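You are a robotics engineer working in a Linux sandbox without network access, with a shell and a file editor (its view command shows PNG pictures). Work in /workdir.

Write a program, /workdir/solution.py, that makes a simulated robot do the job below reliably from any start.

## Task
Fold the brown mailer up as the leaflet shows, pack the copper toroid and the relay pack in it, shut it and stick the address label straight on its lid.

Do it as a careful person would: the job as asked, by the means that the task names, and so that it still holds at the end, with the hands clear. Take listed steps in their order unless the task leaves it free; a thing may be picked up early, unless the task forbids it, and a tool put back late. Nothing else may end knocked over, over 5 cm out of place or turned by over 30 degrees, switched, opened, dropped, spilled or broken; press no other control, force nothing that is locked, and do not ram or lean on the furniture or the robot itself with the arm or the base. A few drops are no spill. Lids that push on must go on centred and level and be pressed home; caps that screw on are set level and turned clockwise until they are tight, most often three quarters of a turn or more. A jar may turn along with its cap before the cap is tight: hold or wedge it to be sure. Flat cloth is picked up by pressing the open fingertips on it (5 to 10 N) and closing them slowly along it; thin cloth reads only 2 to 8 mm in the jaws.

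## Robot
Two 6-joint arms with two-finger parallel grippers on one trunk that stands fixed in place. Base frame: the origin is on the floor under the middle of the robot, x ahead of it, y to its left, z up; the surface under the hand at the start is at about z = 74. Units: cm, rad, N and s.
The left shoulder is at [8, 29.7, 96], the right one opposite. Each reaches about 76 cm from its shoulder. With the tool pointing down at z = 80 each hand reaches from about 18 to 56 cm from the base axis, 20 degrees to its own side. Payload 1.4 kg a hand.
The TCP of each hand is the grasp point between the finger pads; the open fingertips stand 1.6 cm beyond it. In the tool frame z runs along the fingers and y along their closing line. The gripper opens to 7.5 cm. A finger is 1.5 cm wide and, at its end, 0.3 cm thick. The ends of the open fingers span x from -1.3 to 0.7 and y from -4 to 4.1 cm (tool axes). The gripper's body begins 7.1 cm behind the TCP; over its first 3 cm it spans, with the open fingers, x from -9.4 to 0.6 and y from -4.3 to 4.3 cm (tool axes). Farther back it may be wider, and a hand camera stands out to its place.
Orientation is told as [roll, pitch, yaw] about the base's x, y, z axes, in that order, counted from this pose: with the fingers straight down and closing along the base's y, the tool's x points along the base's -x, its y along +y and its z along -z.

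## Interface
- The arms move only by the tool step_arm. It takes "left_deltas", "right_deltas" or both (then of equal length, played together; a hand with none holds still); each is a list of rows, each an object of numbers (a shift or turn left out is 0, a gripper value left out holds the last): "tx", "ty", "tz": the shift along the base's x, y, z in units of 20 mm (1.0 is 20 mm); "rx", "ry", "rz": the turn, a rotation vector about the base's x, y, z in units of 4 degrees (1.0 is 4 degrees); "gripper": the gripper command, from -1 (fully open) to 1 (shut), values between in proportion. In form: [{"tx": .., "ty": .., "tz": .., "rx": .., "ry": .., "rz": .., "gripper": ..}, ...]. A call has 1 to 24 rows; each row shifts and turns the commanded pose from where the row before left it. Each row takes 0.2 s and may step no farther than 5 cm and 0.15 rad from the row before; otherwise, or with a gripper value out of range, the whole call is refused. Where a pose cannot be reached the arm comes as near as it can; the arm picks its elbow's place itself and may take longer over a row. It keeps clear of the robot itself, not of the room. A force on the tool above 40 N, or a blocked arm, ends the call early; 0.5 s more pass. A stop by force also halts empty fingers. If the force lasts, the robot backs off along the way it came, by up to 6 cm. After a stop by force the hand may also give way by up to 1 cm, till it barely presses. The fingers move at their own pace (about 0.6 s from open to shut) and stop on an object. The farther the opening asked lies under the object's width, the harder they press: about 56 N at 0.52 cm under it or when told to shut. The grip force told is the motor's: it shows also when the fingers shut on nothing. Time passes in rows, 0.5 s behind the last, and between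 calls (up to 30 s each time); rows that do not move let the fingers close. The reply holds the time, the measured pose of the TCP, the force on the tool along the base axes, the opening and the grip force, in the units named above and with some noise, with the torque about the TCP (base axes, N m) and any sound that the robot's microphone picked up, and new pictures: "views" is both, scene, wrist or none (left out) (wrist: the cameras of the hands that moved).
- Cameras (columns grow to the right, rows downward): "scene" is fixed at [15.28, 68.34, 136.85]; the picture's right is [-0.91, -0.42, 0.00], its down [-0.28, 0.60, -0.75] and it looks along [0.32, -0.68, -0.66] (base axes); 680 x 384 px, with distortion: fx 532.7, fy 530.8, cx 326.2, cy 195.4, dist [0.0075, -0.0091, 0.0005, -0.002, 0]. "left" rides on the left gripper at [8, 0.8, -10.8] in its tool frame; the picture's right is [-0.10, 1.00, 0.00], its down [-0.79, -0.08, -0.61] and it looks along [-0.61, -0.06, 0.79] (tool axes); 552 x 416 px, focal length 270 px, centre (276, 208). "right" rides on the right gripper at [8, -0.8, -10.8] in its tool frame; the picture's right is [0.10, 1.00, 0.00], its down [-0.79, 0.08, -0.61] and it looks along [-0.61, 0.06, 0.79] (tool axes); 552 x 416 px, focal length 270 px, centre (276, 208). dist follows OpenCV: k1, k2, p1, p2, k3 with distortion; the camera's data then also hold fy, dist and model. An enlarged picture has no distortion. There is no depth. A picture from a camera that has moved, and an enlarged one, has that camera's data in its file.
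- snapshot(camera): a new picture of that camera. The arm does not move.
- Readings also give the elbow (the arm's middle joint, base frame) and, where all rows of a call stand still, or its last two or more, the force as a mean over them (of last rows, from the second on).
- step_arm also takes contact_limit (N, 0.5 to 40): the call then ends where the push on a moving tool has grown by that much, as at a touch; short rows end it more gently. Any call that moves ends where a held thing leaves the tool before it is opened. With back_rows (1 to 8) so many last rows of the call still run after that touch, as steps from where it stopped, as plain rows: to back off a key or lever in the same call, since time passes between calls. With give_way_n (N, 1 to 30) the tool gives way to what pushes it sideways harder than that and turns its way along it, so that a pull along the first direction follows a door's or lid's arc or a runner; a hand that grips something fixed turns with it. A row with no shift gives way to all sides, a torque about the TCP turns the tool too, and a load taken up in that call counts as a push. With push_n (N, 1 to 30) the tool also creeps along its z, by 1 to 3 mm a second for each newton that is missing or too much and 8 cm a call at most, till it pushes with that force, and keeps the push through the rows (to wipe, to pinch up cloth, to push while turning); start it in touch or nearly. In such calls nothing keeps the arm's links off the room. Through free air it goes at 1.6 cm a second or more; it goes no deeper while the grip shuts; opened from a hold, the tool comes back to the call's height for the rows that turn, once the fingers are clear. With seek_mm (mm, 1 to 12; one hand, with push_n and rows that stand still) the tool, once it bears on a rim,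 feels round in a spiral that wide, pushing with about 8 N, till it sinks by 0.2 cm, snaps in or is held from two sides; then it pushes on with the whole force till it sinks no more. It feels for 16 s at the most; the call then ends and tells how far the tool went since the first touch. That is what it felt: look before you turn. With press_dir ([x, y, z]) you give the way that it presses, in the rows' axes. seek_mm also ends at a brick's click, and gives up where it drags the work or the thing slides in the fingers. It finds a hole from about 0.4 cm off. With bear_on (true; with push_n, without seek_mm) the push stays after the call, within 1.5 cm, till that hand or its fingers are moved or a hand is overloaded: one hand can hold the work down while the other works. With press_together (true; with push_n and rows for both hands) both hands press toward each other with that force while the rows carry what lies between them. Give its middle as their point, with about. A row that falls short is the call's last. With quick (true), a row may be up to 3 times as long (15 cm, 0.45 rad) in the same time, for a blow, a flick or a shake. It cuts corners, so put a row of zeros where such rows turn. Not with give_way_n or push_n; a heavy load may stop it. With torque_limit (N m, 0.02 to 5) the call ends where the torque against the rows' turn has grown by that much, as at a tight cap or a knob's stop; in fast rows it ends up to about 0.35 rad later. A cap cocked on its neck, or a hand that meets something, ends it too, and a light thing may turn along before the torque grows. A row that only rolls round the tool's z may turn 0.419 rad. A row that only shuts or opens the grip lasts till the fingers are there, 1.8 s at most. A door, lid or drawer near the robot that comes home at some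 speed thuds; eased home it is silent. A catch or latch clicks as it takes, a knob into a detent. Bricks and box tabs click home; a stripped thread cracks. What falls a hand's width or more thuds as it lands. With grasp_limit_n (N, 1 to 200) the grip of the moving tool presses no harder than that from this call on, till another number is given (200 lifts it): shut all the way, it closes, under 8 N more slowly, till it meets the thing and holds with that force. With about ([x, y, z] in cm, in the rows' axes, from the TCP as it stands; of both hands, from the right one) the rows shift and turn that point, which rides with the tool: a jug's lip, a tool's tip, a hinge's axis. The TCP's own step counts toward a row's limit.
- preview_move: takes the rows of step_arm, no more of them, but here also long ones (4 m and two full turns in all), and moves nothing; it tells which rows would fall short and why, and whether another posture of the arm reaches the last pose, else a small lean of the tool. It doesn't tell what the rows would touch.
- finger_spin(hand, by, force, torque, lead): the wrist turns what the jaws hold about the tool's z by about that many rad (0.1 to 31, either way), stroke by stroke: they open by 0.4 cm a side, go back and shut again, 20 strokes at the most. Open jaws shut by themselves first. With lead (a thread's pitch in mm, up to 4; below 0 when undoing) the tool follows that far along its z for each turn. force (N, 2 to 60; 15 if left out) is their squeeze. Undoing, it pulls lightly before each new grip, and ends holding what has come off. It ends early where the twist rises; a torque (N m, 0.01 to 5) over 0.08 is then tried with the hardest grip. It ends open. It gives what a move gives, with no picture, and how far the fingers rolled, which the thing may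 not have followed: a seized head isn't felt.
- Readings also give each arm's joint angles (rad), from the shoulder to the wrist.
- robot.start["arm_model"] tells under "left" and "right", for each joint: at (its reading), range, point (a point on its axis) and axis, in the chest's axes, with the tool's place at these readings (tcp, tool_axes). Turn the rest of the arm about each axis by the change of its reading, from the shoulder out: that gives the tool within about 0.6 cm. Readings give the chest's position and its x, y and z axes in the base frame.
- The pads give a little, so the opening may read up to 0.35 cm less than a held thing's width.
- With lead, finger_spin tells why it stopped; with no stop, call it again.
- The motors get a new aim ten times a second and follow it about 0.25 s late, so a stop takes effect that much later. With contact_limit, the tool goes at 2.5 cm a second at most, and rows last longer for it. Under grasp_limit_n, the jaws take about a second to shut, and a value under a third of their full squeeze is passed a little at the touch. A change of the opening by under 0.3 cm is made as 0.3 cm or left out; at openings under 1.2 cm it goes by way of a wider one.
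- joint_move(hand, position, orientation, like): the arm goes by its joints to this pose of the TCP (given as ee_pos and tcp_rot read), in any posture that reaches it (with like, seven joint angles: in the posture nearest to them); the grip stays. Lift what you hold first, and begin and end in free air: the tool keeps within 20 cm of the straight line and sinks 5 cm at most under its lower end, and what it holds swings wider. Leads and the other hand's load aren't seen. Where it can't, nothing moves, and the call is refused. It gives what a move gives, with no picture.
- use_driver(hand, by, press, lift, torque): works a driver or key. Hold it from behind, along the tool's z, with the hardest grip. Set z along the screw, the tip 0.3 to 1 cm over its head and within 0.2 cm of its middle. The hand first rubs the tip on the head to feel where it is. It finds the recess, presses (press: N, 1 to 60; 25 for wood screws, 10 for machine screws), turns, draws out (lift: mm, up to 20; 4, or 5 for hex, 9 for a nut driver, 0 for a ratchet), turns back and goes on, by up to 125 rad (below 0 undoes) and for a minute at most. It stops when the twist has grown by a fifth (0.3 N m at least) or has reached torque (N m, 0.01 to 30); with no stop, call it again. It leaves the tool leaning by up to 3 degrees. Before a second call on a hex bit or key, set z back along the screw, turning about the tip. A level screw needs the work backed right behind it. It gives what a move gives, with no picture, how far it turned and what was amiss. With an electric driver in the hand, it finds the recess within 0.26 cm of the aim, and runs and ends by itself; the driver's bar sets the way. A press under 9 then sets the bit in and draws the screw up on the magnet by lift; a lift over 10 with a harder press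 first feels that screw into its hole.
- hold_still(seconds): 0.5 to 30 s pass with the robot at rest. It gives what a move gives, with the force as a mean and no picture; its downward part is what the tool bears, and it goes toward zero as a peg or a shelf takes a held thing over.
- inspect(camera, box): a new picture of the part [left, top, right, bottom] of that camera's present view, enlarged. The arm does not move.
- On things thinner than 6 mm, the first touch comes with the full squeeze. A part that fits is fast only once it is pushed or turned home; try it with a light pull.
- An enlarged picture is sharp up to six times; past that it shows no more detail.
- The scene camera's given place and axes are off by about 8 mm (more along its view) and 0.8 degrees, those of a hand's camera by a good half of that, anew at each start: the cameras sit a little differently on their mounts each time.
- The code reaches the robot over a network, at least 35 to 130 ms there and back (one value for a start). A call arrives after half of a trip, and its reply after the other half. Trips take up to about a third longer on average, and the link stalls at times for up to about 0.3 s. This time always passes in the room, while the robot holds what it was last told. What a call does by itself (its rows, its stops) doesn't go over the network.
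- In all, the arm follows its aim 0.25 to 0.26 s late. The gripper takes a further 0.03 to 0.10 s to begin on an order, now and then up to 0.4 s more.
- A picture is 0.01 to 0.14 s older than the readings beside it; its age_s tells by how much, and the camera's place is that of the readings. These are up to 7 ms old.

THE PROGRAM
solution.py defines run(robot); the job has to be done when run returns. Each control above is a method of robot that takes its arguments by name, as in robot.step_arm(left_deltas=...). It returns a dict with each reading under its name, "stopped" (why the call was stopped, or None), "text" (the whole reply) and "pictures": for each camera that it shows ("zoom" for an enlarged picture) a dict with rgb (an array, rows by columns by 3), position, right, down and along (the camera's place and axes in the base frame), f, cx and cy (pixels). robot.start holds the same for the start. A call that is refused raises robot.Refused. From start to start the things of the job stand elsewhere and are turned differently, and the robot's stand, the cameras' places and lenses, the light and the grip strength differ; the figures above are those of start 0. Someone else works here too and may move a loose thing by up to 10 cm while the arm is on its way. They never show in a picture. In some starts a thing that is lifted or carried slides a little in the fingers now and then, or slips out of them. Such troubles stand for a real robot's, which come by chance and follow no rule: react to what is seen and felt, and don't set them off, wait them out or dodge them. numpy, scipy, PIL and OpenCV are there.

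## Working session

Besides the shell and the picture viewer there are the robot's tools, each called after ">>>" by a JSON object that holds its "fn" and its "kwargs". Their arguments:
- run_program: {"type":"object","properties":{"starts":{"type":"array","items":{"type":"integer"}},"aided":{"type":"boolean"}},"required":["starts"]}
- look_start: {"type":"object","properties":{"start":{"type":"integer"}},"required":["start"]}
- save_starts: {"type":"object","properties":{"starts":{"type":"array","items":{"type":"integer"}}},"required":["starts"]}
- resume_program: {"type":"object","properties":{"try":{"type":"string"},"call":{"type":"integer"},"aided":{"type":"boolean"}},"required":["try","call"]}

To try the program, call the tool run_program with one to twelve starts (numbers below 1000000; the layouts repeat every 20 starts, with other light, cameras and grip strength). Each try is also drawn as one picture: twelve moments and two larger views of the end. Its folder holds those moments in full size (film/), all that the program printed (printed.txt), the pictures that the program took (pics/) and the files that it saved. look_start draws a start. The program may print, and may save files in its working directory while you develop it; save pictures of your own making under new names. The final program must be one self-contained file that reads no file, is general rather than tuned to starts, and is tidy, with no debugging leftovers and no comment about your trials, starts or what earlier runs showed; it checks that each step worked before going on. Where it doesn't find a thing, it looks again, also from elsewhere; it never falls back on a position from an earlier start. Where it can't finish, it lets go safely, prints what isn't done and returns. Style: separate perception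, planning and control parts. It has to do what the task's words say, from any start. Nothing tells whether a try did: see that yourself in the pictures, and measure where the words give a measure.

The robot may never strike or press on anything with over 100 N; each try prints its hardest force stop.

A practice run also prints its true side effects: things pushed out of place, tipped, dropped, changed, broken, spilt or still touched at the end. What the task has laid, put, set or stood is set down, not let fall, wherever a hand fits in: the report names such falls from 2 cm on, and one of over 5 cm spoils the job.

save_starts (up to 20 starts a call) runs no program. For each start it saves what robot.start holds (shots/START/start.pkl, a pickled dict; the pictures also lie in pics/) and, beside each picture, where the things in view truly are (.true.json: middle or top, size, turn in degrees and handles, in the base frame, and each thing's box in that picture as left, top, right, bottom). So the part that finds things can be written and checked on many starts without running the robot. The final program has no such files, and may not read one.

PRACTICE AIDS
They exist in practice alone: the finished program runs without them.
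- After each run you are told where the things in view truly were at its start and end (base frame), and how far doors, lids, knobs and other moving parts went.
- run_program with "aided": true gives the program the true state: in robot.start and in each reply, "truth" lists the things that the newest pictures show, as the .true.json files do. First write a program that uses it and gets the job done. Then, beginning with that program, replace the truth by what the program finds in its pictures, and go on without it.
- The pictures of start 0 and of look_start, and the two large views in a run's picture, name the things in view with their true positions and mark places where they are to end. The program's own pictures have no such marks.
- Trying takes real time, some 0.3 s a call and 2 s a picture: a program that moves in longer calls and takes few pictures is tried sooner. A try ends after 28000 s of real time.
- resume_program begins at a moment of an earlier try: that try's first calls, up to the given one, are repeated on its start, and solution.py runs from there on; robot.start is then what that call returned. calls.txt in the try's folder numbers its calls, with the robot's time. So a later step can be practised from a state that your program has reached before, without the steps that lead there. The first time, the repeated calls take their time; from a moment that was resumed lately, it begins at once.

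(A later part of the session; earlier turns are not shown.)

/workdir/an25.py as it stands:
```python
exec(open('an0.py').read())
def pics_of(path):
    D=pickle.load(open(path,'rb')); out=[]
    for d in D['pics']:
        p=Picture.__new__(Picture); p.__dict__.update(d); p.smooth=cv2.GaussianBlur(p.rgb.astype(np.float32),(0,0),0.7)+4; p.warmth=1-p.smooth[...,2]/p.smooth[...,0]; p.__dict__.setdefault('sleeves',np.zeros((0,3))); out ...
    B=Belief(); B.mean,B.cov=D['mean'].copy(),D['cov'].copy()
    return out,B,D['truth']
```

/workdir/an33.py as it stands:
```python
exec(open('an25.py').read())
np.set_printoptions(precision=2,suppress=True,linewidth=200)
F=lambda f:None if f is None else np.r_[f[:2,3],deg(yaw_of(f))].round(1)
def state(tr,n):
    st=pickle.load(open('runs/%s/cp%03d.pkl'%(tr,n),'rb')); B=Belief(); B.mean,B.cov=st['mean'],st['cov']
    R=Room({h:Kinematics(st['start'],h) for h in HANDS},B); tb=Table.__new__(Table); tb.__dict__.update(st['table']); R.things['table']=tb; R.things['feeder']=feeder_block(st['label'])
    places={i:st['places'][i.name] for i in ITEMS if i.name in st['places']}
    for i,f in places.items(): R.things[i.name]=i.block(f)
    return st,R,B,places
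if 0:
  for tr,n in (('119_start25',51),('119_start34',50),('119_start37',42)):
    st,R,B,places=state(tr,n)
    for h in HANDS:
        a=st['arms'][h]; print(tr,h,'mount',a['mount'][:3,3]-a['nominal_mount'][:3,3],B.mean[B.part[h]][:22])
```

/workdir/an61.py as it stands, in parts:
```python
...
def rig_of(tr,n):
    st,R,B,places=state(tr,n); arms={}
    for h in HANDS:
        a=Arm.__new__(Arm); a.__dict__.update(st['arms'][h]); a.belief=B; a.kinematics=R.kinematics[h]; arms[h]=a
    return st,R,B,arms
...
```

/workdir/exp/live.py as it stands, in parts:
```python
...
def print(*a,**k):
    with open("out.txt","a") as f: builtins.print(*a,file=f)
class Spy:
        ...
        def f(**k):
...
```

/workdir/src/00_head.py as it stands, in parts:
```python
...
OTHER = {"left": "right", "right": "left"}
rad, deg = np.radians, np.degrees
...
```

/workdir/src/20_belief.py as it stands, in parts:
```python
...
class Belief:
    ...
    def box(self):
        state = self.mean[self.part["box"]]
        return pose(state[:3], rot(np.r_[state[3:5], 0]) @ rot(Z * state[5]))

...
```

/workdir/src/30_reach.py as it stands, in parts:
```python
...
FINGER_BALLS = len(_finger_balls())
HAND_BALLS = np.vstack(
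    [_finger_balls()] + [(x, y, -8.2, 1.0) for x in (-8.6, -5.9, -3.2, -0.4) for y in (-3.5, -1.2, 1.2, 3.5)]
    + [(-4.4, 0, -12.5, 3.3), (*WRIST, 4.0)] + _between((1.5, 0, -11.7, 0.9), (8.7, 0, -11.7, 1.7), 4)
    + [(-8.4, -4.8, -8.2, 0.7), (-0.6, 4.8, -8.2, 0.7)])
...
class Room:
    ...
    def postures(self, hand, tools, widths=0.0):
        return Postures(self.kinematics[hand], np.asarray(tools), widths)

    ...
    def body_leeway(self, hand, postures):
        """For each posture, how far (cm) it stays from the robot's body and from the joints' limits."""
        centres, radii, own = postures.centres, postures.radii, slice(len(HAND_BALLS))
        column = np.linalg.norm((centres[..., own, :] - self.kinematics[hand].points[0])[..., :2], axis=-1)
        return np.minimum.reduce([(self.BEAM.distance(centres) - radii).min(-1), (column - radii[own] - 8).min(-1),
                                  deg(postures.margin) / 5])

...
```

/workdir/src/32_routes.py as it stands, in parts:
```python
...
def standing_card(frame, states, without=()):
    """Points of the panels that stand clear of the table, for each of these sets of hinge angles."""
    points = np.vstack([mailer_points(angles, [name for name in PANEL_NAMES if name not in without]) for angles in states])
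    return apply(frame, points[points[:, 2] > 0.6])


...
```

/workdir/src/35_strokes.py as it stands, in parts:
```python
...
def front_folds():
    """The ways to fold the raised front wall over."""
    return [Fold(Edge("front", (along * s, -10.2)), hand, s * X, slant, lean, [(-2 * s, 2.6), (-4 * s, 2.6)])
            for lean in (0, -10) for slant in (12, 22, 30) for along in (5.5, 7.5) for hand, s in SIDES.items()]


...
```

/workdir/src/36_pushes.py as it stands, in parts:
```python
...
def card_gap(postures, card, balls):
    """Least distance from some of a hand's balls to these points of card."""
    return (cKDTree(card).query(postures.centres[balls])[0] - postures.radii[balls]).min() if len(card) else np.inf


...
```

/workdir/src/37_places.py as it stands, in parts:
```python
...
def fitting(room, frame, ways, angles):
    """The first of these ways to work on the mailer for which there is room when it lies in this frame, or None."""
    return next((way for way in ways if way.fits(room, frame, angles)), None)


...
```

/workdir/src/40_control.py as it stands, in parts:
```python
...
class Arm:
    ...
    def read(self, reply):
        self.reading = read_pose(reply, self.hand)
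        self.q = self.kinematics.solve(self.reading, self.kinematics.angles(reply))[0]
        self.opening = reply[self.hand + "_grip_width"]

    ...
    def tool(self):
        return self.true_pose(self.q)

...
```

```bash
cd /workdir && sed -n '/TASK front/,/TASK back/p' runs/134_start104/out.txt | cut -c1-170 | head -70; sed -n '/TASK back/,$p' runs/134_start104/out.txt | head -12 | cut -c1-170; grep -n "def fitting" -A8 src/*.py; cat vj.py
```

```text
TASK front call 51 t 82 real 125 cpu 26
  move [ 28.1   2.2 -67.9] -> [  33.    0. -127.]
  look[56] box [ 28.    2.2 -67.8] err [0.  0.5 1.2] 
     slid[58] l tip [ 4.  11.4  0.1] w 0.00 f [-7.7, 7.6, 9.4] lags [ 2.1 -2.3 -0.5 -0.5] right [-4.5 -2.3 10.4] 
     slid[59] l tip [ 4.6 11.6  0.1] w 0.00 f [-6.1, 7.3, 9.0] lags [ 1.7 -1.8 -0.4 -0.2] right [ 3.1  2.4 12.9] 
     slid[60] l tip [ 7.7 12.8  0.1] w 0.00 f [-3.7, 4.7, 2.1] lags [-0.7  0.6 -0.2 -0.1] right [ 4.1  0.2 13.8] 
  obs[70] box [  31.5    0.6 -106.2] err [0.  0.8 0.8] 
  look[72] box [  31.5    0.6 -106.1] err [0.  0.8 0.9] 
     catch[80] r tip [ 3.4 -7.   0.6] w 6.28 f [-2.5, 0.1, 17.6] attempt 0 press 13.0 squeeze 14.3 
     rolled[82] r tip [ 3.3 -6.3  1.4] w 4.58 f [-3.8, -3.5, 14.8]  
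  obs[89] box [  31.4    0.7 -106.1] err [0.  0.8 0.9] 
TASK front call 89 t 155 real 227 cpu 47
  look[91] box [  31.4    0.7 -106.1] err [0.  0.8 0.9] 
     catch[99] r tip [ 3.3 -7.   0.6] w 6.60 f [-4.3, -3.3, 21.0] attempt 1 press 16.2 squeeze 16.3 
     rolled[101] r tip [ 3.2 -6.2  1.4] w 4.71 f [-4.6, -3.7, 17.9]  front=6
  obs[108] box [  31.2    0.8 -106.3] err [0.  0.8 0.7] front=6/7
TASK front call 108 t 190 real 259 cpu 50
  look[110] box [  31.2    0.8 -106.3] err [0.  0.8 0.7] rfe=0/2
     catch[115] r tip [ 3.5 -7.2  0.7] w 5.77 f [-4.2, -3.4, 21.1] attempt 1 press 16.2 squeeze 13.7 
     rolled[117] r tip [ 3.4 -6.8  1.6] w 5.20 f [-6.9, -3.4, 17.9]  front=38
  obs[124] box [  31.2    0.8 -106.5] err [0.  0.8 0.5] front=18/18 ri=0/-2 rfe=0/2
TASK front call 124 t 222 real 290 cpu 52
     at[127] l tip [-6.8 -7.7  3.9] w 0.00 f [-9.6, 4.8, -2.2] angle 60.0 lag [0.1 0.2 0.1] 
     at[128] l tip [-7.5 -6.8  4.3] w 0.00 f [-11.2, 4.5, 3.4] angle 96.0 lag [-0.5 -2.3 -0.2] 
   [129] stopped in row 3 (right hand): the force on the tool passed its limit at 40 N (the readings are from after the
front: a hand was stopped
     trouble: front=25 ['fold_front', 'fold_over', 'play', 'play', 'send']
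  obs[137] box [  33.3    0.3 -118.3] err [-0.1  0.8  0.7] front=25/25 rbe=0/3 rfe=0/3
TASK front call 137 t 241 real 311 cpu 54
     at[140] l tip [-4.9 -7.4  4.4] w 0.00 f [-7.7, 5.6, 0.4] angle 60.0 lag [-0.   0.5  0.7] 
     at[141] l tip [-5.4 -5.9  4.6] w 0.00 f [-8.2, 7.0, 1.9] angle 96.0 lag [-0.5 -1.4  0.1] 
     at[142] l tip [-5.2 -1.9  4.9] w 0.00 f [-10.0, 5.7, 3.0] angle 123.0 lag [-0.3  0.6  1.1] 
     at[143] l tip [-5.  -1.9  3. ] w 0.00 f [-9.3, 5.5, 2.5] angle 143.0 lag [-0.1 -0.4  0.2] 
  obs[150] box [  34.7   -0.3 -125. ] err [-0.1  1.   1. ] front=58/60 rbe=0/3
TASK back call 150 t 271 real 346 cpu 57
TASK back call 150 t 271 real 346 cpu 57
back: there is no room for the hands
     trouble: front=58 ['fold_back', 'stroke', 'prepare']
  obs[157] box [  34.7   -0.3 -125. ] err [-0.1  1.   1. ] front=58/60 rbe=0/3
TASK back call 157 t 279 real 360 cpu 63
back: there is no room for the hands
     trouble: front=58 ['fold_back', 'stroke', 'prepare']
  obs[164] box [  34.7   -0.3 -125.1] err [-0.1  1.   0.9] front=58/60 rbe=0/3
TASK back call 164 t 288 real 376 cpu 69
back: there is no room for the hands
     trouble: front=58 ['fold_back', 'stroke', 'prepare']
  obs[171] box [  34.7   -0.3 -125.1] err [-0.1  1.   0.9] front=58/61 rbe=0/4
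src/37_places.py:6:def fitting(room, frame, ways, angles):
src/37_places.py-7-    """The first of these ways to work on the mailer for which there is room when it lies in this frame, or None."""
src/37_places.py-8-    return next((way for way in ways if way.fits(room, frame, angles)), None)
src/37_places.py-9-
src/37_places.py-10-
src/37_places.py-11-def mailer_room(room, frames, angles):
src/37_places.py-12-    """For each frame, how far the mailer stays from the things around it, from the robot, and from toppling off the table."""
src/37_places.py-13-    shape = mailer_points(angles)
src/37_places.py-14-    shape = shape[np.unique(np.rint(shape / 2.2), axis=0, return_index=True)[1]]
# virtual job: planning only.  usage: vj.py try[:call] ...
exec(open('an33.py').read())
import re
def virtual(tr,n=None):
    if n is None: n=int(re.search(r'TASK clearing call (\d+)',open('runs/%s/out.txt'%tr).read())[1])
    st,R,B,places=state(tr,n); log=[]; t0=time.time()
    class W:
        def __init__(s): s.places=places; s.label=st['label']; s.locked=set(st['locked']); s.inside=[]
        def observe(s,h=()): pass
        def forget_item(s,i): s.places.pop(i,None); R.things.pop(i.name,None)
        def contents(s): return s.inside
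        def find_label_again(s): pass
        def label_on_lid(s): pass
        def search_item(s,i): raise Trouble('search')
    w=W(); A=lambda n,a:B.expect(n,a,1)
    class Bn:
        def release(s,*a): pass
        def back_off(s): raise SystemError
        def slide(s,p): B.put(p.path[-1],.1,.1); log.append('S%s'%F(B.box).round().astype(int))
        def carry(s,p): B.put(p.path[-1],.1,.1); log.append('C%s'%F(B.box).round().astype(int))
        def pinch(s,p,a): A('front',22); log.append('pinch')
        def fold_over(s,p): A('front',80); log.append('fold')
        def tilt_base(s,p): A('back',18); log.append('tilt%d/%d'%(p.tilt,deg(np.arccos(-p.grip.tool[2,2]))))
        def push(s,p,d=0):
            if 'ear' in p.panel: A(p.panel,90)
            else: A('back',40 if p.stages[-1].angles['back']==85 else 64 if deg(B.angles['back'])<58 else 83)
            log.append(''.join(x[0] for x in p.panel.split()))
        def swing(s,p,d): A(p.panel,55 if p.panel=='tuck' else 88); log.append(''.join(x[0] for x in p.panel.split()))
        def roll(s,p):
            for part in ("outer","top","inner","front ear","back ear"): A(f"{p.hand} {part}",89.5); w.locked.add(f"{p.hand} {part}")
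            A('front',88); A('back',88); log.append('roll')
        def shut(s,p):
            for n in ('lid','tuck'): A(n,90)
            log.append('shut')
    class H:
        def transfer(s,i,planner,into):
            p=planner(w.places[i]); log.append(('pack ' if into else 'park ')+i.name[0]+p.hand[0])
            if into: w.inside.append(i)
            else: w.places[i]=p.result; R.things[i.name]=i.block(p.result)
        def drag(s,i,planner):
            p=planner(w.places[i]); log.append('drag '+i.name[0]+p.hand[0]+str(F(p.result).round())); w.places[i]=p.result; R.things[i.name]=i.block(p.result)
        def peel(s,p): log.append('peel'+p.hand[0])
        def hover(s,p): return 1
        def lay(s,*a): pass
        def smooth(s,*a): pass
    j=Job.__new__(Job); j.belief,j.room,j.watcher,j.bench,j.handling=B,R,w,Bn(),H()
    j.unchecked=False; j.misses=0; j.front_was=-90; j.peel=None; j.__dict__.update(st['job']); j.layout=None; j.done-={'clearing'}; log.append(str(F(B.box).round()))
    try:
        while (t:=j.next_task()) is not None:
            t1=time.time(); j.tries[t[0]]+=1; j.moving=[]; t[1]()
            if time.time()-t1>20: log.append('(%.0fs)'%(time.time()-t1))
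            if j.tries[t[0]]>8: raise Trouble('loop')
        log.append('DONE')
    except Trouble as e: log.append('!! %s: %s'%(t[0],e))
    print(tr,'L%d'%(int(tr.split('start')[1])%20),' '.join(log).replace('  ',' ').replace('[ ','['),'%.0fs'%(time.time()-t0),flush=True)
if __name__=='__main__':
  for a in sys.argv[1:]:
    virtual(*[int(x) if x.isdigit() else x for x in a.split(':')])
```

```bash
cd /workdir && sed -n '/^12[5-9] /p;/^130 /p' runs/134_start104/log.txt | cut -c1-200; sed -n '/^19[1-8] /p' runs/134_start107/log.txt | cut -c1-200; sed -n '/^class Fold/,/^class BaseTilt/p' src/35_strokes.py; cat src/30_reach.py; cat an61.py | head -30
```

```text
125 226.7 l12r12 [22.39, 9.81, 79.22] w0.00 f[-0.2, 1.4, 2.4] | [34.0, -3.15, 77.6] w0.00 f[-6.4, -2.0, 2.0]
126 228.9 l8r8 [23.53, 9.44, 76.6] w0.00 f[-6.7, 1.6, 0.0] | [33.61, -3.81, 75.17] w0.00 f[-1.0, 2.8, 21.0]
127 231.3 l9 [25.69, 8.93, 79.73] w0.00 f[-9.6, 4.8, -2.2] | [33.78, -3.79, 75.22] w0.00 f[-3.3, 0.8, 20.9]
128 232.9 l5 [26.91, 9.28, 80.13] w0.00 f[-11.2, 4.5, 3.4] | [34.14, -3.99, 75.23] w0.00 f[-2.3, 0.4, 22.3]
129 234.0 l4 [27.98, 9.05, 79.83] w0.00 f[4.1, -1.5, -2.4] | [34.77, -3.86, 75.67] w0.00 f[0.0, -0.2, 1.0]
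191 339.3 l16r16 [36.58, 4.0, 78.01] w0.00 f[-7.7, 2.2, 3.4] | [30.92, -11.7, 78.23] w0.00 f[1.3, -0.8, 3.1]
192 341.6 l8r8 [36.31, 4.32, 75.41] w0.00 f[-0.3, -2.7, 19.3] | [31.63, -10.83, 75.92] w0.00 f[-7.7, -7.3, 0.5]
193 344.0 r9 [36.32, 4.33, 75.41] w0.00 f[-0.3, -1.2, 21.1] | [33.0, -9.73, 79.11] w0.00 f[-7.3, -8.5, -0.3]
194 345.6 r5 [36.33, 4.33, 75.41] w0.00 f[-0.7, -1.9, 20.6] | [34.12, -8.74, 80.23] w0.00 f[-10.4, -9.4, 3.4]
195 347.0 r4 [36.33, 4.33, 75.41] w0.00 f[-1.3, -0.5, 21.2] | [40.59, -3.45, 80.25] w0.00 f[-5.5, -5.1, 1.1]
196 348.4 r4 [36.33, 4.33, 75.41] w0.00 f[-0.9, -1.3, 20.5] | [38.44, -5.32, 77.55] w0.00 f[-6.8, -5.1, 0.8]
197 357.0 hold_still [36.33, 4.34, 75.41] w0.00 f[-1.0, -1.7, 19.4] | [38.52, -5.22, 77.57] w0.00 f[-6.4, -4.6, 1.8]
198 359.3 r8 [36.33, 4.34, 75.41] w0.00 f[-0.3, -1.5, 20.7] | [34.1, -9.21, 82.64] w0.00 f[5.4, 4.0, -1.6]
class Fold:
    """Folds a raised panel right over with the flat of the shut fingers while the other hand holds the blank."""

    DEPTH = 1.4

    def __init__(self, edge, hand, side, slant, lean, anchors):
        """The fingers slant to one side, and lean outward, by so many degrees."""
        self.edge, self.hand, self.anchors, self.hold = edge, hand, anchors, None
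        self.axes = aimed(Z + edge.out * math.tan(rad(lean)) + side * math.tan(rad(slant)), side)
        self.face = rad(90 - lean) + FACE_SLOPE
        self.corner = tip_corner(self.axes, -edge.out - Z)
        self.stroke = [Step(self.tool(a, self.DEPTH, beyond)) for a, beyond in zip(rad([25, 65, 110, 178]), (1, 0, 0, 0))]

    def tool(self, angle, depth=0.0, beyond=0.0):
        """The tool's pose with the panel's edge lying on the finger, `depth` above its tip."""
        edge = self.edge
        tip = (edge.hinge + edge.length * edge.direction(angle) - depth * edge.direction(max(angle, self.face))
               - CARD / 2 * edge.direction(angle + math.pi / 2))
        return placed(self.axes, tip + beyond * edge.out, self.corner)

    def fits(self, room, frame, angles):
        """Whether both hands have room with the mailer in this frame; chooses the holding hand's pose."""
        holder, name = OTHER[self.hand], self.edge.name
        if not room.allows(self.hand, [step.within(frame) for step in self.stroke], standing_card(frame, [angles], family(name))):
            return False
        swept = [{name: angle} for angle in rad([45, 70, 90, 110, 135, 160])]
        self.hold = choose_hold(room, holder, frame, presses(holder, self.anchors, frame), self.stroke, swept)
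        return self.hold is not None


class BaseTilt:
# ---------------------------------------------------------------- planning: what the arms can reach

WRIST = vec(-4.4, 0, -16.62)  # where the last two joints' axes meet, in the tool frame


def _between(a, b, count):
    return [np.asarray(a) + (np.asarray(b) - np.asarray(a)) * share for share in np.linspace(0, 1, count)]


def finger_section(back):
    """A finger's extent along the tool's x, and its thickness, so far behind its tip."""
    return -0.55 - 0.87 * back, 0.6, np.interp(back, [0, 2.6, 7], [0.28, 0.65, 2.1])


def _finger_balls():
    balls = []
    for back in (0.3, 1.1, 2.1, 3.3, 4.7, 6.2, 7.7):
        low, high, thickness = finger_section(back)
        radius = max(thickness / 2, 0.3)
        balls += [(x, thickness / 2, TIP - back, radius)
                  for x in np.linspace(low + radius, high - radius, 2 + int((high - low) / 2.2))]
    balls.append((-8.6, 1.1, -6.3, 1.15))
    return np.vstack([np.array(balls) * [1, side, 1, 1] for side in (-1, 1)])


# Balls that cover a hand with shut fingers (x, y, z in the tool frame, and radius); the fingers' come first, their racks' last.
FINGER_BALLS = len(_finger_balls())
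HAND_BALLS = np.vstack(
    [_finger_balls()] + [(x, y, -8.2, 1.0) for x in (-8.6, -5.9, -3.2, -0.4) for y in (-3.5, -1.2, 1.2, 3.5)]
    + [(-4.4, 0, -12.5, 3.3), (*WRIST, 4.0)] + _between((1.5, 0, -11.7, 0.9), (8.7, 0, -11.7, 1.7), 4)
    + [(-8.4, -4.8, -8.2, 0.7), (-0.6, 4.8, -8.2, 0.7)])
JAW_SIDES = np.r_[np.sign(HAND_BALLS[:FINGER_BALLS, 1]), np.zeros(len(HAND_BALLS) - FINGER_BALLS - 2), 1, -1]


class Postures:
    """Closed-form joint angles of one arm for an array of tool poses, and balls that cover the arm."""

    UPPER, FORE, FORE_SKEW, LINK = 26.4, 25.22, rad(13.76), 7.39

    def __init__(self, kinematics, tools, widths=0.0):
        side = -SIDES[kinematics.hand]
        column, shoulder_z = kinematics.points[0], kinematics.points[1, 2]
        axes, origin = tools[..., :3, :3], tools[..., :3, 3]
        wrist = origin + axes @ WRIST
        away = (wrist - column) * [1, 1, 0]
        distance = np.linalg.norm(away, axis=-1)
        out = away / distance[..., None]
        across = np.cross(Z, out)
        dot = lambda a, b: np.sum(a * b, -1)
        in_plane = lambda angle: out * np.sin(angle)[..., None] + Z * np.cos(angle)[..., None]
        along = axes[..., 2]
        dip = (np.arctan2(dot(along, out), along[..., 2]) + rad(80)) % rad(360) - rad(80)
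        link, knuckle = in_plane(dip), in_plane(dip + rad(90))
        r, z = distance - self.LINK * np.sin(dip) - 2.0, wrist[..., 2] - self.LINK * np.cos(dip) - shoulder_z
        bend = np.arccos(np.clip((r ** 2 + z ** 2 - self.UPPER ** 2 - self.FORE ** 2) / (2 * self.UPPER * self.FORE), -1, 1))
        lift = np.arctan2(r, z) - np.arctan2(self.FORE * np.sin(bend), self.UPPER + self.FORE * np.cos(bend))
        elbow = bend + self.FORE_SKEW
        spin = np.arctan2(-side * dot(axes[..., 0], np.cross(along, knuckle)), dot(axes[..., 0], knuckle))
        self.q = np.stack([-side * np.arctan2(out[..., 1], out[..., 0]), lift, elbow, dip - lift - elbow,
                           np.arccos(np.clip(-side * dot(along, across), -1, 1)), spin], -1)
        low, high = kinematics.limits.T
        self.margin = np.minimum(np.minimum(self.q - low, high - self.q).min(-1), bend - rad(33))

        fourth, fore = wrist - self.LINK * link, in_plane(lift + bend)
        arm = (_between(fourth - 24 * fore, fourth - 5 * fore, 6) + [fourth - 1.1 * across, fourth + 1.1 * across]
               + _between(fourth + 2 * link - 5.2 * knuckle, wrist - 6.2 * knuckle, 3))
        own = HAND_BALLS[:, :3] + (np.asarray(widths)[..., None] / 2 * JAW_SIDES)[..., None] * Y
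        hand = origin[..., None, :] + own @ np.swapaxes(axes, -1, -2)
        self.centres = np.concatenate([hand, np.stack(arm, -2)], -2)
        self.radii = np.r_[HAND_BALLS[:, 3], [3.0] * 6, [4.3] * 2, [3.7] * 3]


def clearance(a, b, radii):
    """Least distance between two sets of balls; leading axes broadcast."""
    apart = np.linalg.norm(a[..., :, None, :] - b[..., None, :, :], axis=-1)
    return (apart - radii[:, None] - radii[None, :]).min((-1, -2))


TIP_CORNERS = np.array([(x, y, TIP) for x in (-0.55, 0.6) for y in (-0.28, 0.28)])
ARM_GAP = 1.5


def tip_corner(axes, direction):
    """The corner of the shut fingertips that lies farthest along a direction."""
    return TIP_CORNERS[np.argmax(TIP_CORNERS @ axes.T @ direction)]


class Block:
    """An obstacle: a box with a pose and half sizes."""

    def __init__(self, place, half):
        self.place, self.half = place, np.asarray(half, float)

    def distance(self, points):
        beyond = np.abs(apply(inv(self.place), points)) - self.half
        return np.linalg.norm(np.maximum(beyond, 0), axis=-1) + np.minimum(beyond.max(-1), 0)


class Room:
    """What the arms have to keep clear of."""

    BEAM = Block(pose((0, 0, 81)), (16.6, 43, 5.3))

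    def __init__(self, kinematics, belief):
        self.kinematics, self.belief, self.things = kinematics, belief, {}
        self.caution = 0.0  # more distance to keep from the robot itself, after it has refused a move

    def without(self, *names):
        room = copy.copy(self)
        room.things = {name: thing for name, thing in self.things.items() if name not in names}
        return room

    def postures(self, hand, tools, widths=0.0):
        return Postures(self.kinematics[hand], np.asarray(tools), widths)

    def commanded(self, hand, steps):
        """The postures that the motors are sent to for these steps: off by the arm's errors, and farther in a push."""
        arm, tools = self.kinematics[hand], []
        for step, q in zip(steps, self.postures(hand, [step.target for step in steps]).q):
            tool = step.target if step.force is None else arm.chain(q + arm.lead(q, step.force, step.at))[0]
            tools.append(twisted(tool, -self.belief.arm_error(hand, error_basis(arm, q, 0))))
        return self.postures(hand, tools, [step.width or 0 for step in steps])

    def body_leeway(self, hand, postures):
        """For each posture, how far (cm) it stays from the robot's body and from the joints' limits."""
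        centres, radii, own = postures.centres, postures.radii, slice(len(HAND_BALLS))
        column = np.linalg.norm((centres[..., own, :] - self.kinematics[hand].points[0])[..., :2], axis=-1)
        return np.minimum.reduce([(self.BEAM.distance(centres) - radii).min(-1), (column - radii[own] - 8).min(-1),
                                  deg(postures.margin) / 5])

    def leeway(self, hand, postures, card=None):
        """The same, with the table, the things on it and these points of card counted in."""
        centres, radii, body = postures.centres, postures.radii, slice(FINGER_BALLS, None)
        gaps = [self.body_leeway(hand, postures), (centres[..., body, 2] - radii[body] - TABLE_Z).min(-1)]
        gaps += [(block.distance(centres) - radii).min(-1) for block in self.things.values()]
        if card is not None and len(card):
            gaps.append((cKDTree(card).query(centres, distance_upper_bound=9)[0] - radii).min(-1))
        return np.minimum.reduce(gaps)

    def allows(self, hand, stroke, card, margin=0.4):
        """Whether a hand can go through these steps."""
        postures = self.postures(hand, [step.target for step in stroke], [step.width or 0 for step in stroke])
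        return (self.leeway(hand, postures, card).min() > margin
                and self.body_leeway(hand, self.commanded(hand, stroke)).min() > 0.6 + self.caution)
exec(open('an33.py').read())
def rig_of(tr,n):
    st,R,B,places=state(tr,n); arms={}
    for h in HANDS:
        a=Arm.__new__(Arm); a.__dict__.update(st['arms'][h]); a.belief=B; a.kinematics=R.kinematics[h]; arms[h]=a
    return st,R,B,arms
def detail(R,h,P,card):
    c,r=P.centres,P.radii; body=slice(FINGER_BALLS,None)
    g=dict(body=R.body_leeway(h,P),table_z=(c[...,body,2]-r[body]-TABLE_Z).min(-1),card=(cKDTree(card).query(c)[0]-r).min(-1),**{k:(b.distance(c)-r).min(-1) for k,b in R.things.items()})
    return g
if __name__=='__main__':
  for tr,n in (('133_start84',201),('133_start91',395)):
    if n==395:
        st,R,B,arms=rig_of(tr,385); P,B2,T=pics_of('runs/%s/k395_obs.pkl'%tr); reassess(B2,P,[],None); B.mean=B2.mean
        now=vantages(R,B.box,B.angles)
    else:
        st,R,B,arms=rig_of(tr,n); now={h:arms[h].goal for h in HANDS}
    plan=fitting(R,B.box,wall_creases(B.angles),B.angles); print(tr,F(B.box),plan.hand)
    targets={plan.hand:B.box@plan.drawn_back(plan.stages[0]),OTHER[plan.hand]:B.box@plan.hold.approach}
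    card=apply(B.box,mailer_points(B.angles))
    for h in HANDS:
        print(h,'now',now[h][:3,3],now[h][:3,2],'to',targets[h][:3,3],targets[h][:3,2],deg(R.postures(h,now[h]).q),deg(R.postures(h,targets[h]).q))
        print('   ',{k:np.round(v,1) for k,v in detail(R,h,R.postures(h,[now[h],targets[h]]),card).items()})
    try:
        t0=time.time(); tools=plan_route(R,now,targets,dict(left=(0,0),right=(0,0)),card); print(len(tools),time.time()-t0)
        for h in HANDS: print(h,detail(R,h,R.postures(h,[s[h] for s in tools]),card)['card'],np.array([apply(inv(B.box)@s[h],FINGERTIP) for s in tools])[-5:])
    except Trouble as e: print(e)
```

```bash
cd /workdir && cat an33.py | head -30; cat > an65.py <<'E'
exec(open('an61.py').read().split("if __name__")[0])
for tr,n in (('134_start104',124),('134_start104',137),('134_start107',190),('134_start111',137),('134_start105',127)):
    st,R,B,arms=rig_of(tr,n); f=fitting(R,B.box,front_folds(),B.angles); h=f.hand; o=OTHER[h]
    print(tr,F(B.box),h,'axes',f.axes[:,2],'hold',f.hold.tool[:3,3],f.hold.tool[:3,2],f.hold.tool[:3,0])
    Ph=R.postures(o,B.box@f.hold.tool)
    print('  q hold',deg(Ph.q))
    for a in (25,60,75,85,96,110,123,143):
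        P=R.postures(h,B.box@f.tool(rad(a),1.2)); D=np.linalg.norm(P.centres[:,None]-Ph.centres[None],axis=-1)-P.radii[:,None]-P.radii[None]; i,j=np.unravel_index(D.argmin(),D.shape)
        card=standing_card(B.box,[{'front':rad(a)}])
        dc=(cKDTree(card).query(P.centres)[0]-P.radii)
        print('  ',a,'gap %.1f'%D.min(),i,j,'holder-card %.1f'%card_gap(Ph,card,slice(None)),'body-card %.1f'%dc[FINGER_BALLS:].min(),'body %.1f'%R.body_leeway(h,P),deg(P.q).round())
print(FINGER_BALLS,len(HAND_BALLS))
E
python3 an65.py
```

```text
exec(open('an25.py').read())
np.set_printoptions(precision=2,suppress=True,linewidth=200)
F=lambda f:None if f is None else np.r_[f[:2,3],deg(yaw_of(f))].round(1)
def state(tr,n):
    st=pickle.load(open('runs/%s/cp%03d.pkl'%(tr,n),'rb')); B=Belief(); B.mean,B.cov=st['mean'],st['cov']
    R=Room({h:Kinematics(st['start'],h) for h in HANDS},B); tb=Table.__new__(Table); tb.__dict__.update(st['table']); R.things['table']=tb; R.things['feeder']=feeder_block(st['label'])
    places={i:st['places'][i.name] for i in ITEMS if i.name in st['places']}
    for i,f in places.items(): R.things[i.name]=i.block(f)
    return st,R,B,places
if 0:
  for tr,n in (('119_start25',51),('119_start34',50),('119_start37',42)):
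    st,R,B,places=state(tr,n)
    for h in HANDS:
        a=st['arms'][h]; print(tr,h,'mount',a['mount'][:3,3]-a['nominal_mount'][:3,3],B.mean[B.part[h]][:22])
134_start104 [  31.2    0.8 -106.5] left axes [ 0.37 -0.   -0.93] hold [2.41 3.03 1.77] [-0.59 -0.17 -0.79] [ 0.69 -0.61 -0.38]
  q hold [ 32.32  37.06 118.02   2.19  58.7    0.52]
   25 gap 9.5 51 71 holder-card 7.6 body-card 7.4 body 1.0 [ 43.  15. 143.  12.  70. -62.]
   60 gap 9.1 51 71 holder-card 6.3 body-card 7.4 body 4.4 [ 41.  13. 136.  21.  70. -64.]
   75 gap 8.5 47 71 holder-card 5.4 body-card 7.4 body 5.7 [ 40.  14. 132.  24.  70. -65.]
   85 gap 7.9 51 55 holder-card 4.8 body-card 7.5 body 6.5 [ 39.  16. 130.  25.  70. -66.]
   96 gap 7.1 51 55 holder-card 4.3 body-card 7.5 body 7.3 [ 38.  18. 127.  27.  70. -67.]
   110 gap 6.2 51 51 holder-card 3.9 body-card 7.5 body 8.1 [ 38.  20. 125.  27.  70. -68.]
   123 gap 5.3 51 51 holder-card 3.9 body-card 7.7 body 8.6 [ 37.  22. 123.  27.  69. -68.]
   143 gap 3.9 51 51 holder-card 2.5 body-card 8.0 body 9.3 [ 36.  25. 120.  26.  69. -69.]
134_start104 [  33.3    0.3 -118.3] left axes [ 0.21 -0.   -0.98] hold [2.68 3.39 1.53] [-0.71 -0.38 -0.59] [ 0.67 -0.62 -0.41]
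  q hold [ 23.45  42.28 121.91 -12.96  42.12   6.  ]
   25 gap 10.4 51 71 holder-card 8.3 body-card 7.6 body 2.3 [ 46.  23. 130.  24.  79. -72.]
   60 gap 9.4 51 71 holder-card 7.3 body-card 7.6 body 5.0 [ 45.  22. 123.  32.  79. -73.]
   75 gap 8.8 51 71 holder-card 7.1 body-card 7.6 body 6.3 [ 44.  24. 119.  35.  78. -74.]
   85 gap 8.4 51 71 holder-card 6.8 body-card 7.6 body 7.2 [ 43.  25. 116.  36.  78. -75.]
   96 gap 7.8 51 71 holder-card 6.2 body-card 7.6 body 8.0 [ 43.  27. 113.  37.  78. -75.]
   110 gap 7.0 47 71 holder-card 5.5 body-card 7.7 body 8.5 [ 42.  29. 110.  38.  78. -76.]
   123 gap 6.2 47 71 holder-card 5.0 body-card 7.8 body 8.4 [ 42.  31. 108.  38.  78. -76.]
   143 gap 4.8 51 55 holder-card 3.3 body-card 8.1 body 8.3 [ 42.  34. 105.  38.  78. -76.]
134_start107 [ 37.1   1.6 -47.5] right axes [-0.21 -0.   -0.98] hold [-2.94  2.71  1.58] [ 0.45 -0.42 -0.79] [-0.68 -0.74  0.  ]
  q hold [ 21.71  43.28 110.9    9.69  55.14  26.81]
   25 gap 9.0 70 60 holder-card 7.6 body-card 7.6 body 4.9 [ 39.  31. 115.  34.  78. -94.]
   60 gap 7.9 70 60 holder-card 6.5 body-card 7.6 body 4.9 [ 39.  32. 107.  42.  78. -93.]
   75 gap 7.3 70 60 holder-card 6.3 body-card 7.6 body 5.0 [ 39.  33. 103.  45.  78. -93.]
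   85 gap 6.7 70 60 holder-card 6.2 body-card 7.6 body 5.0 [ 39.  35.  99.  46.  78. -93.]
   96 gap 6.1 70 60 holder-card 6.0 body-card 7.6 body 5.0 [ 40.  37.  96.  48.  78. -93.]
   110 gap 5.4 70 60 holder-card 5.5 body-card 7.7 body 5.0 [ 40.  39.  92.  49.  78. -93.]
   123 gap 4.7 70 60 holder-card 4.4 body-card 7.8 body 5.0 [ 40.  42.  90.  49.  78. -93.]
   143 gap 3.5 70 60 holder-card 2.6 body-card 8.1 body 5.0 [ 40.  45.  86.  49.  78. -93.]
134_start111 [ 33.7   3.4 -93. ] left axes [ 0.21 -0.   -0.98] hold [2.79 2.09 1.58] [-0.61 -0.03 -0.79] [ 0.05 -1.    0.  ]
  q hold [ 30.75  44.61 108.88   4.74  58.06  37.05]
   25 gap 8.1 47 69 holder-card 7.4 body-card 7.6 body 1.5 [ 48.  17. 138.  16.  82. -45.]
   60 gap 7.8 51 71 holder-card 4.5 body-card 7.6 body 4.6 [ 45.  16. 132.  24.  81. -48.]
   75 gap 7.1 51 71 holder-card 3.9 body-card 7.6 body 6.1 [ 43.  16. 129.  27.  81. -50.]
   85 gap 6.6 51 71 holder-card 3.8 body-card 7.6 body 7.0 [ 42.  18. 127.  28.  81. -51.]
   96 gap 6.0 51 71 holder-card 4.0 body-card 7.6 body 8.0 [ 40.  19. 125.  29.  80. -52.]
   110 gap 5.3 47 71 holder-card 4.2 body-card 7.7 body 8.9 [ 39.  21. 123.  29.  80. -53.]
   123 gap 4.5 47 71 holder-card 3.1 body-card 7.8 body 9.6 [ 38.  23. 121.  29.  80. -54.]
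   143 gap 3.5 47 71 holder-card 1.6 body-card 8.1 body 10.5 [ 37.  26. 119.  28.  80. -55.]
134_start105 [ 43.5   6.2 -85.3] left axes [ 0.21 -0.   -0.98] hold [2.72 1.99 1.58] [-0.61  0.05 -0.79] [-0.08 -1.    0.  ]
  q hold [28.01 62.75 70.68 26.42 57.08 34.02]
   25 gap 4.7 47 69 holder-card 7.0 body-card 7.6 body 11.1 [ 37.  29. 119.  24.  81. -48.]
   60 gap 4.9 47 69 holder-card 4.2 body-card 7.6 body 11.4 [ 34.  28. 113.  31.  81. -50.]
   75 gap 5.1 23 69 holder-card 3.7 body-card 7.6 body 10.9 [ 33.  29. 109.  34.  81. -52.]
   85 gap 5.2 23 69 holder-card 3.7 body-card 7.6 body 10.6 [ 32.  31. 107.  35.  80. -53.]
   96 gap 4.9 51 71 holder-card 3.8 body-card 7.6 body 10.3 [ 31.  32. 104.  36.  80. -54.]
   110 gap 4.1 47 71 holder-card 3.6 body-card 7.7 body 10.2 [ 30.  34. 102.  37.  80. -55.]
   123 gap 3.2 47 71 holder-card 2.6 body-card 7.8 body 10.1 [ 29.  36. 100.  38.  80. -55.]
   143 gap 1.9 47 71 holder-card 1.2 body-card 8.1 body 10.1 [ 29.  39.  97.  37.  80. -56.]
48 72
```

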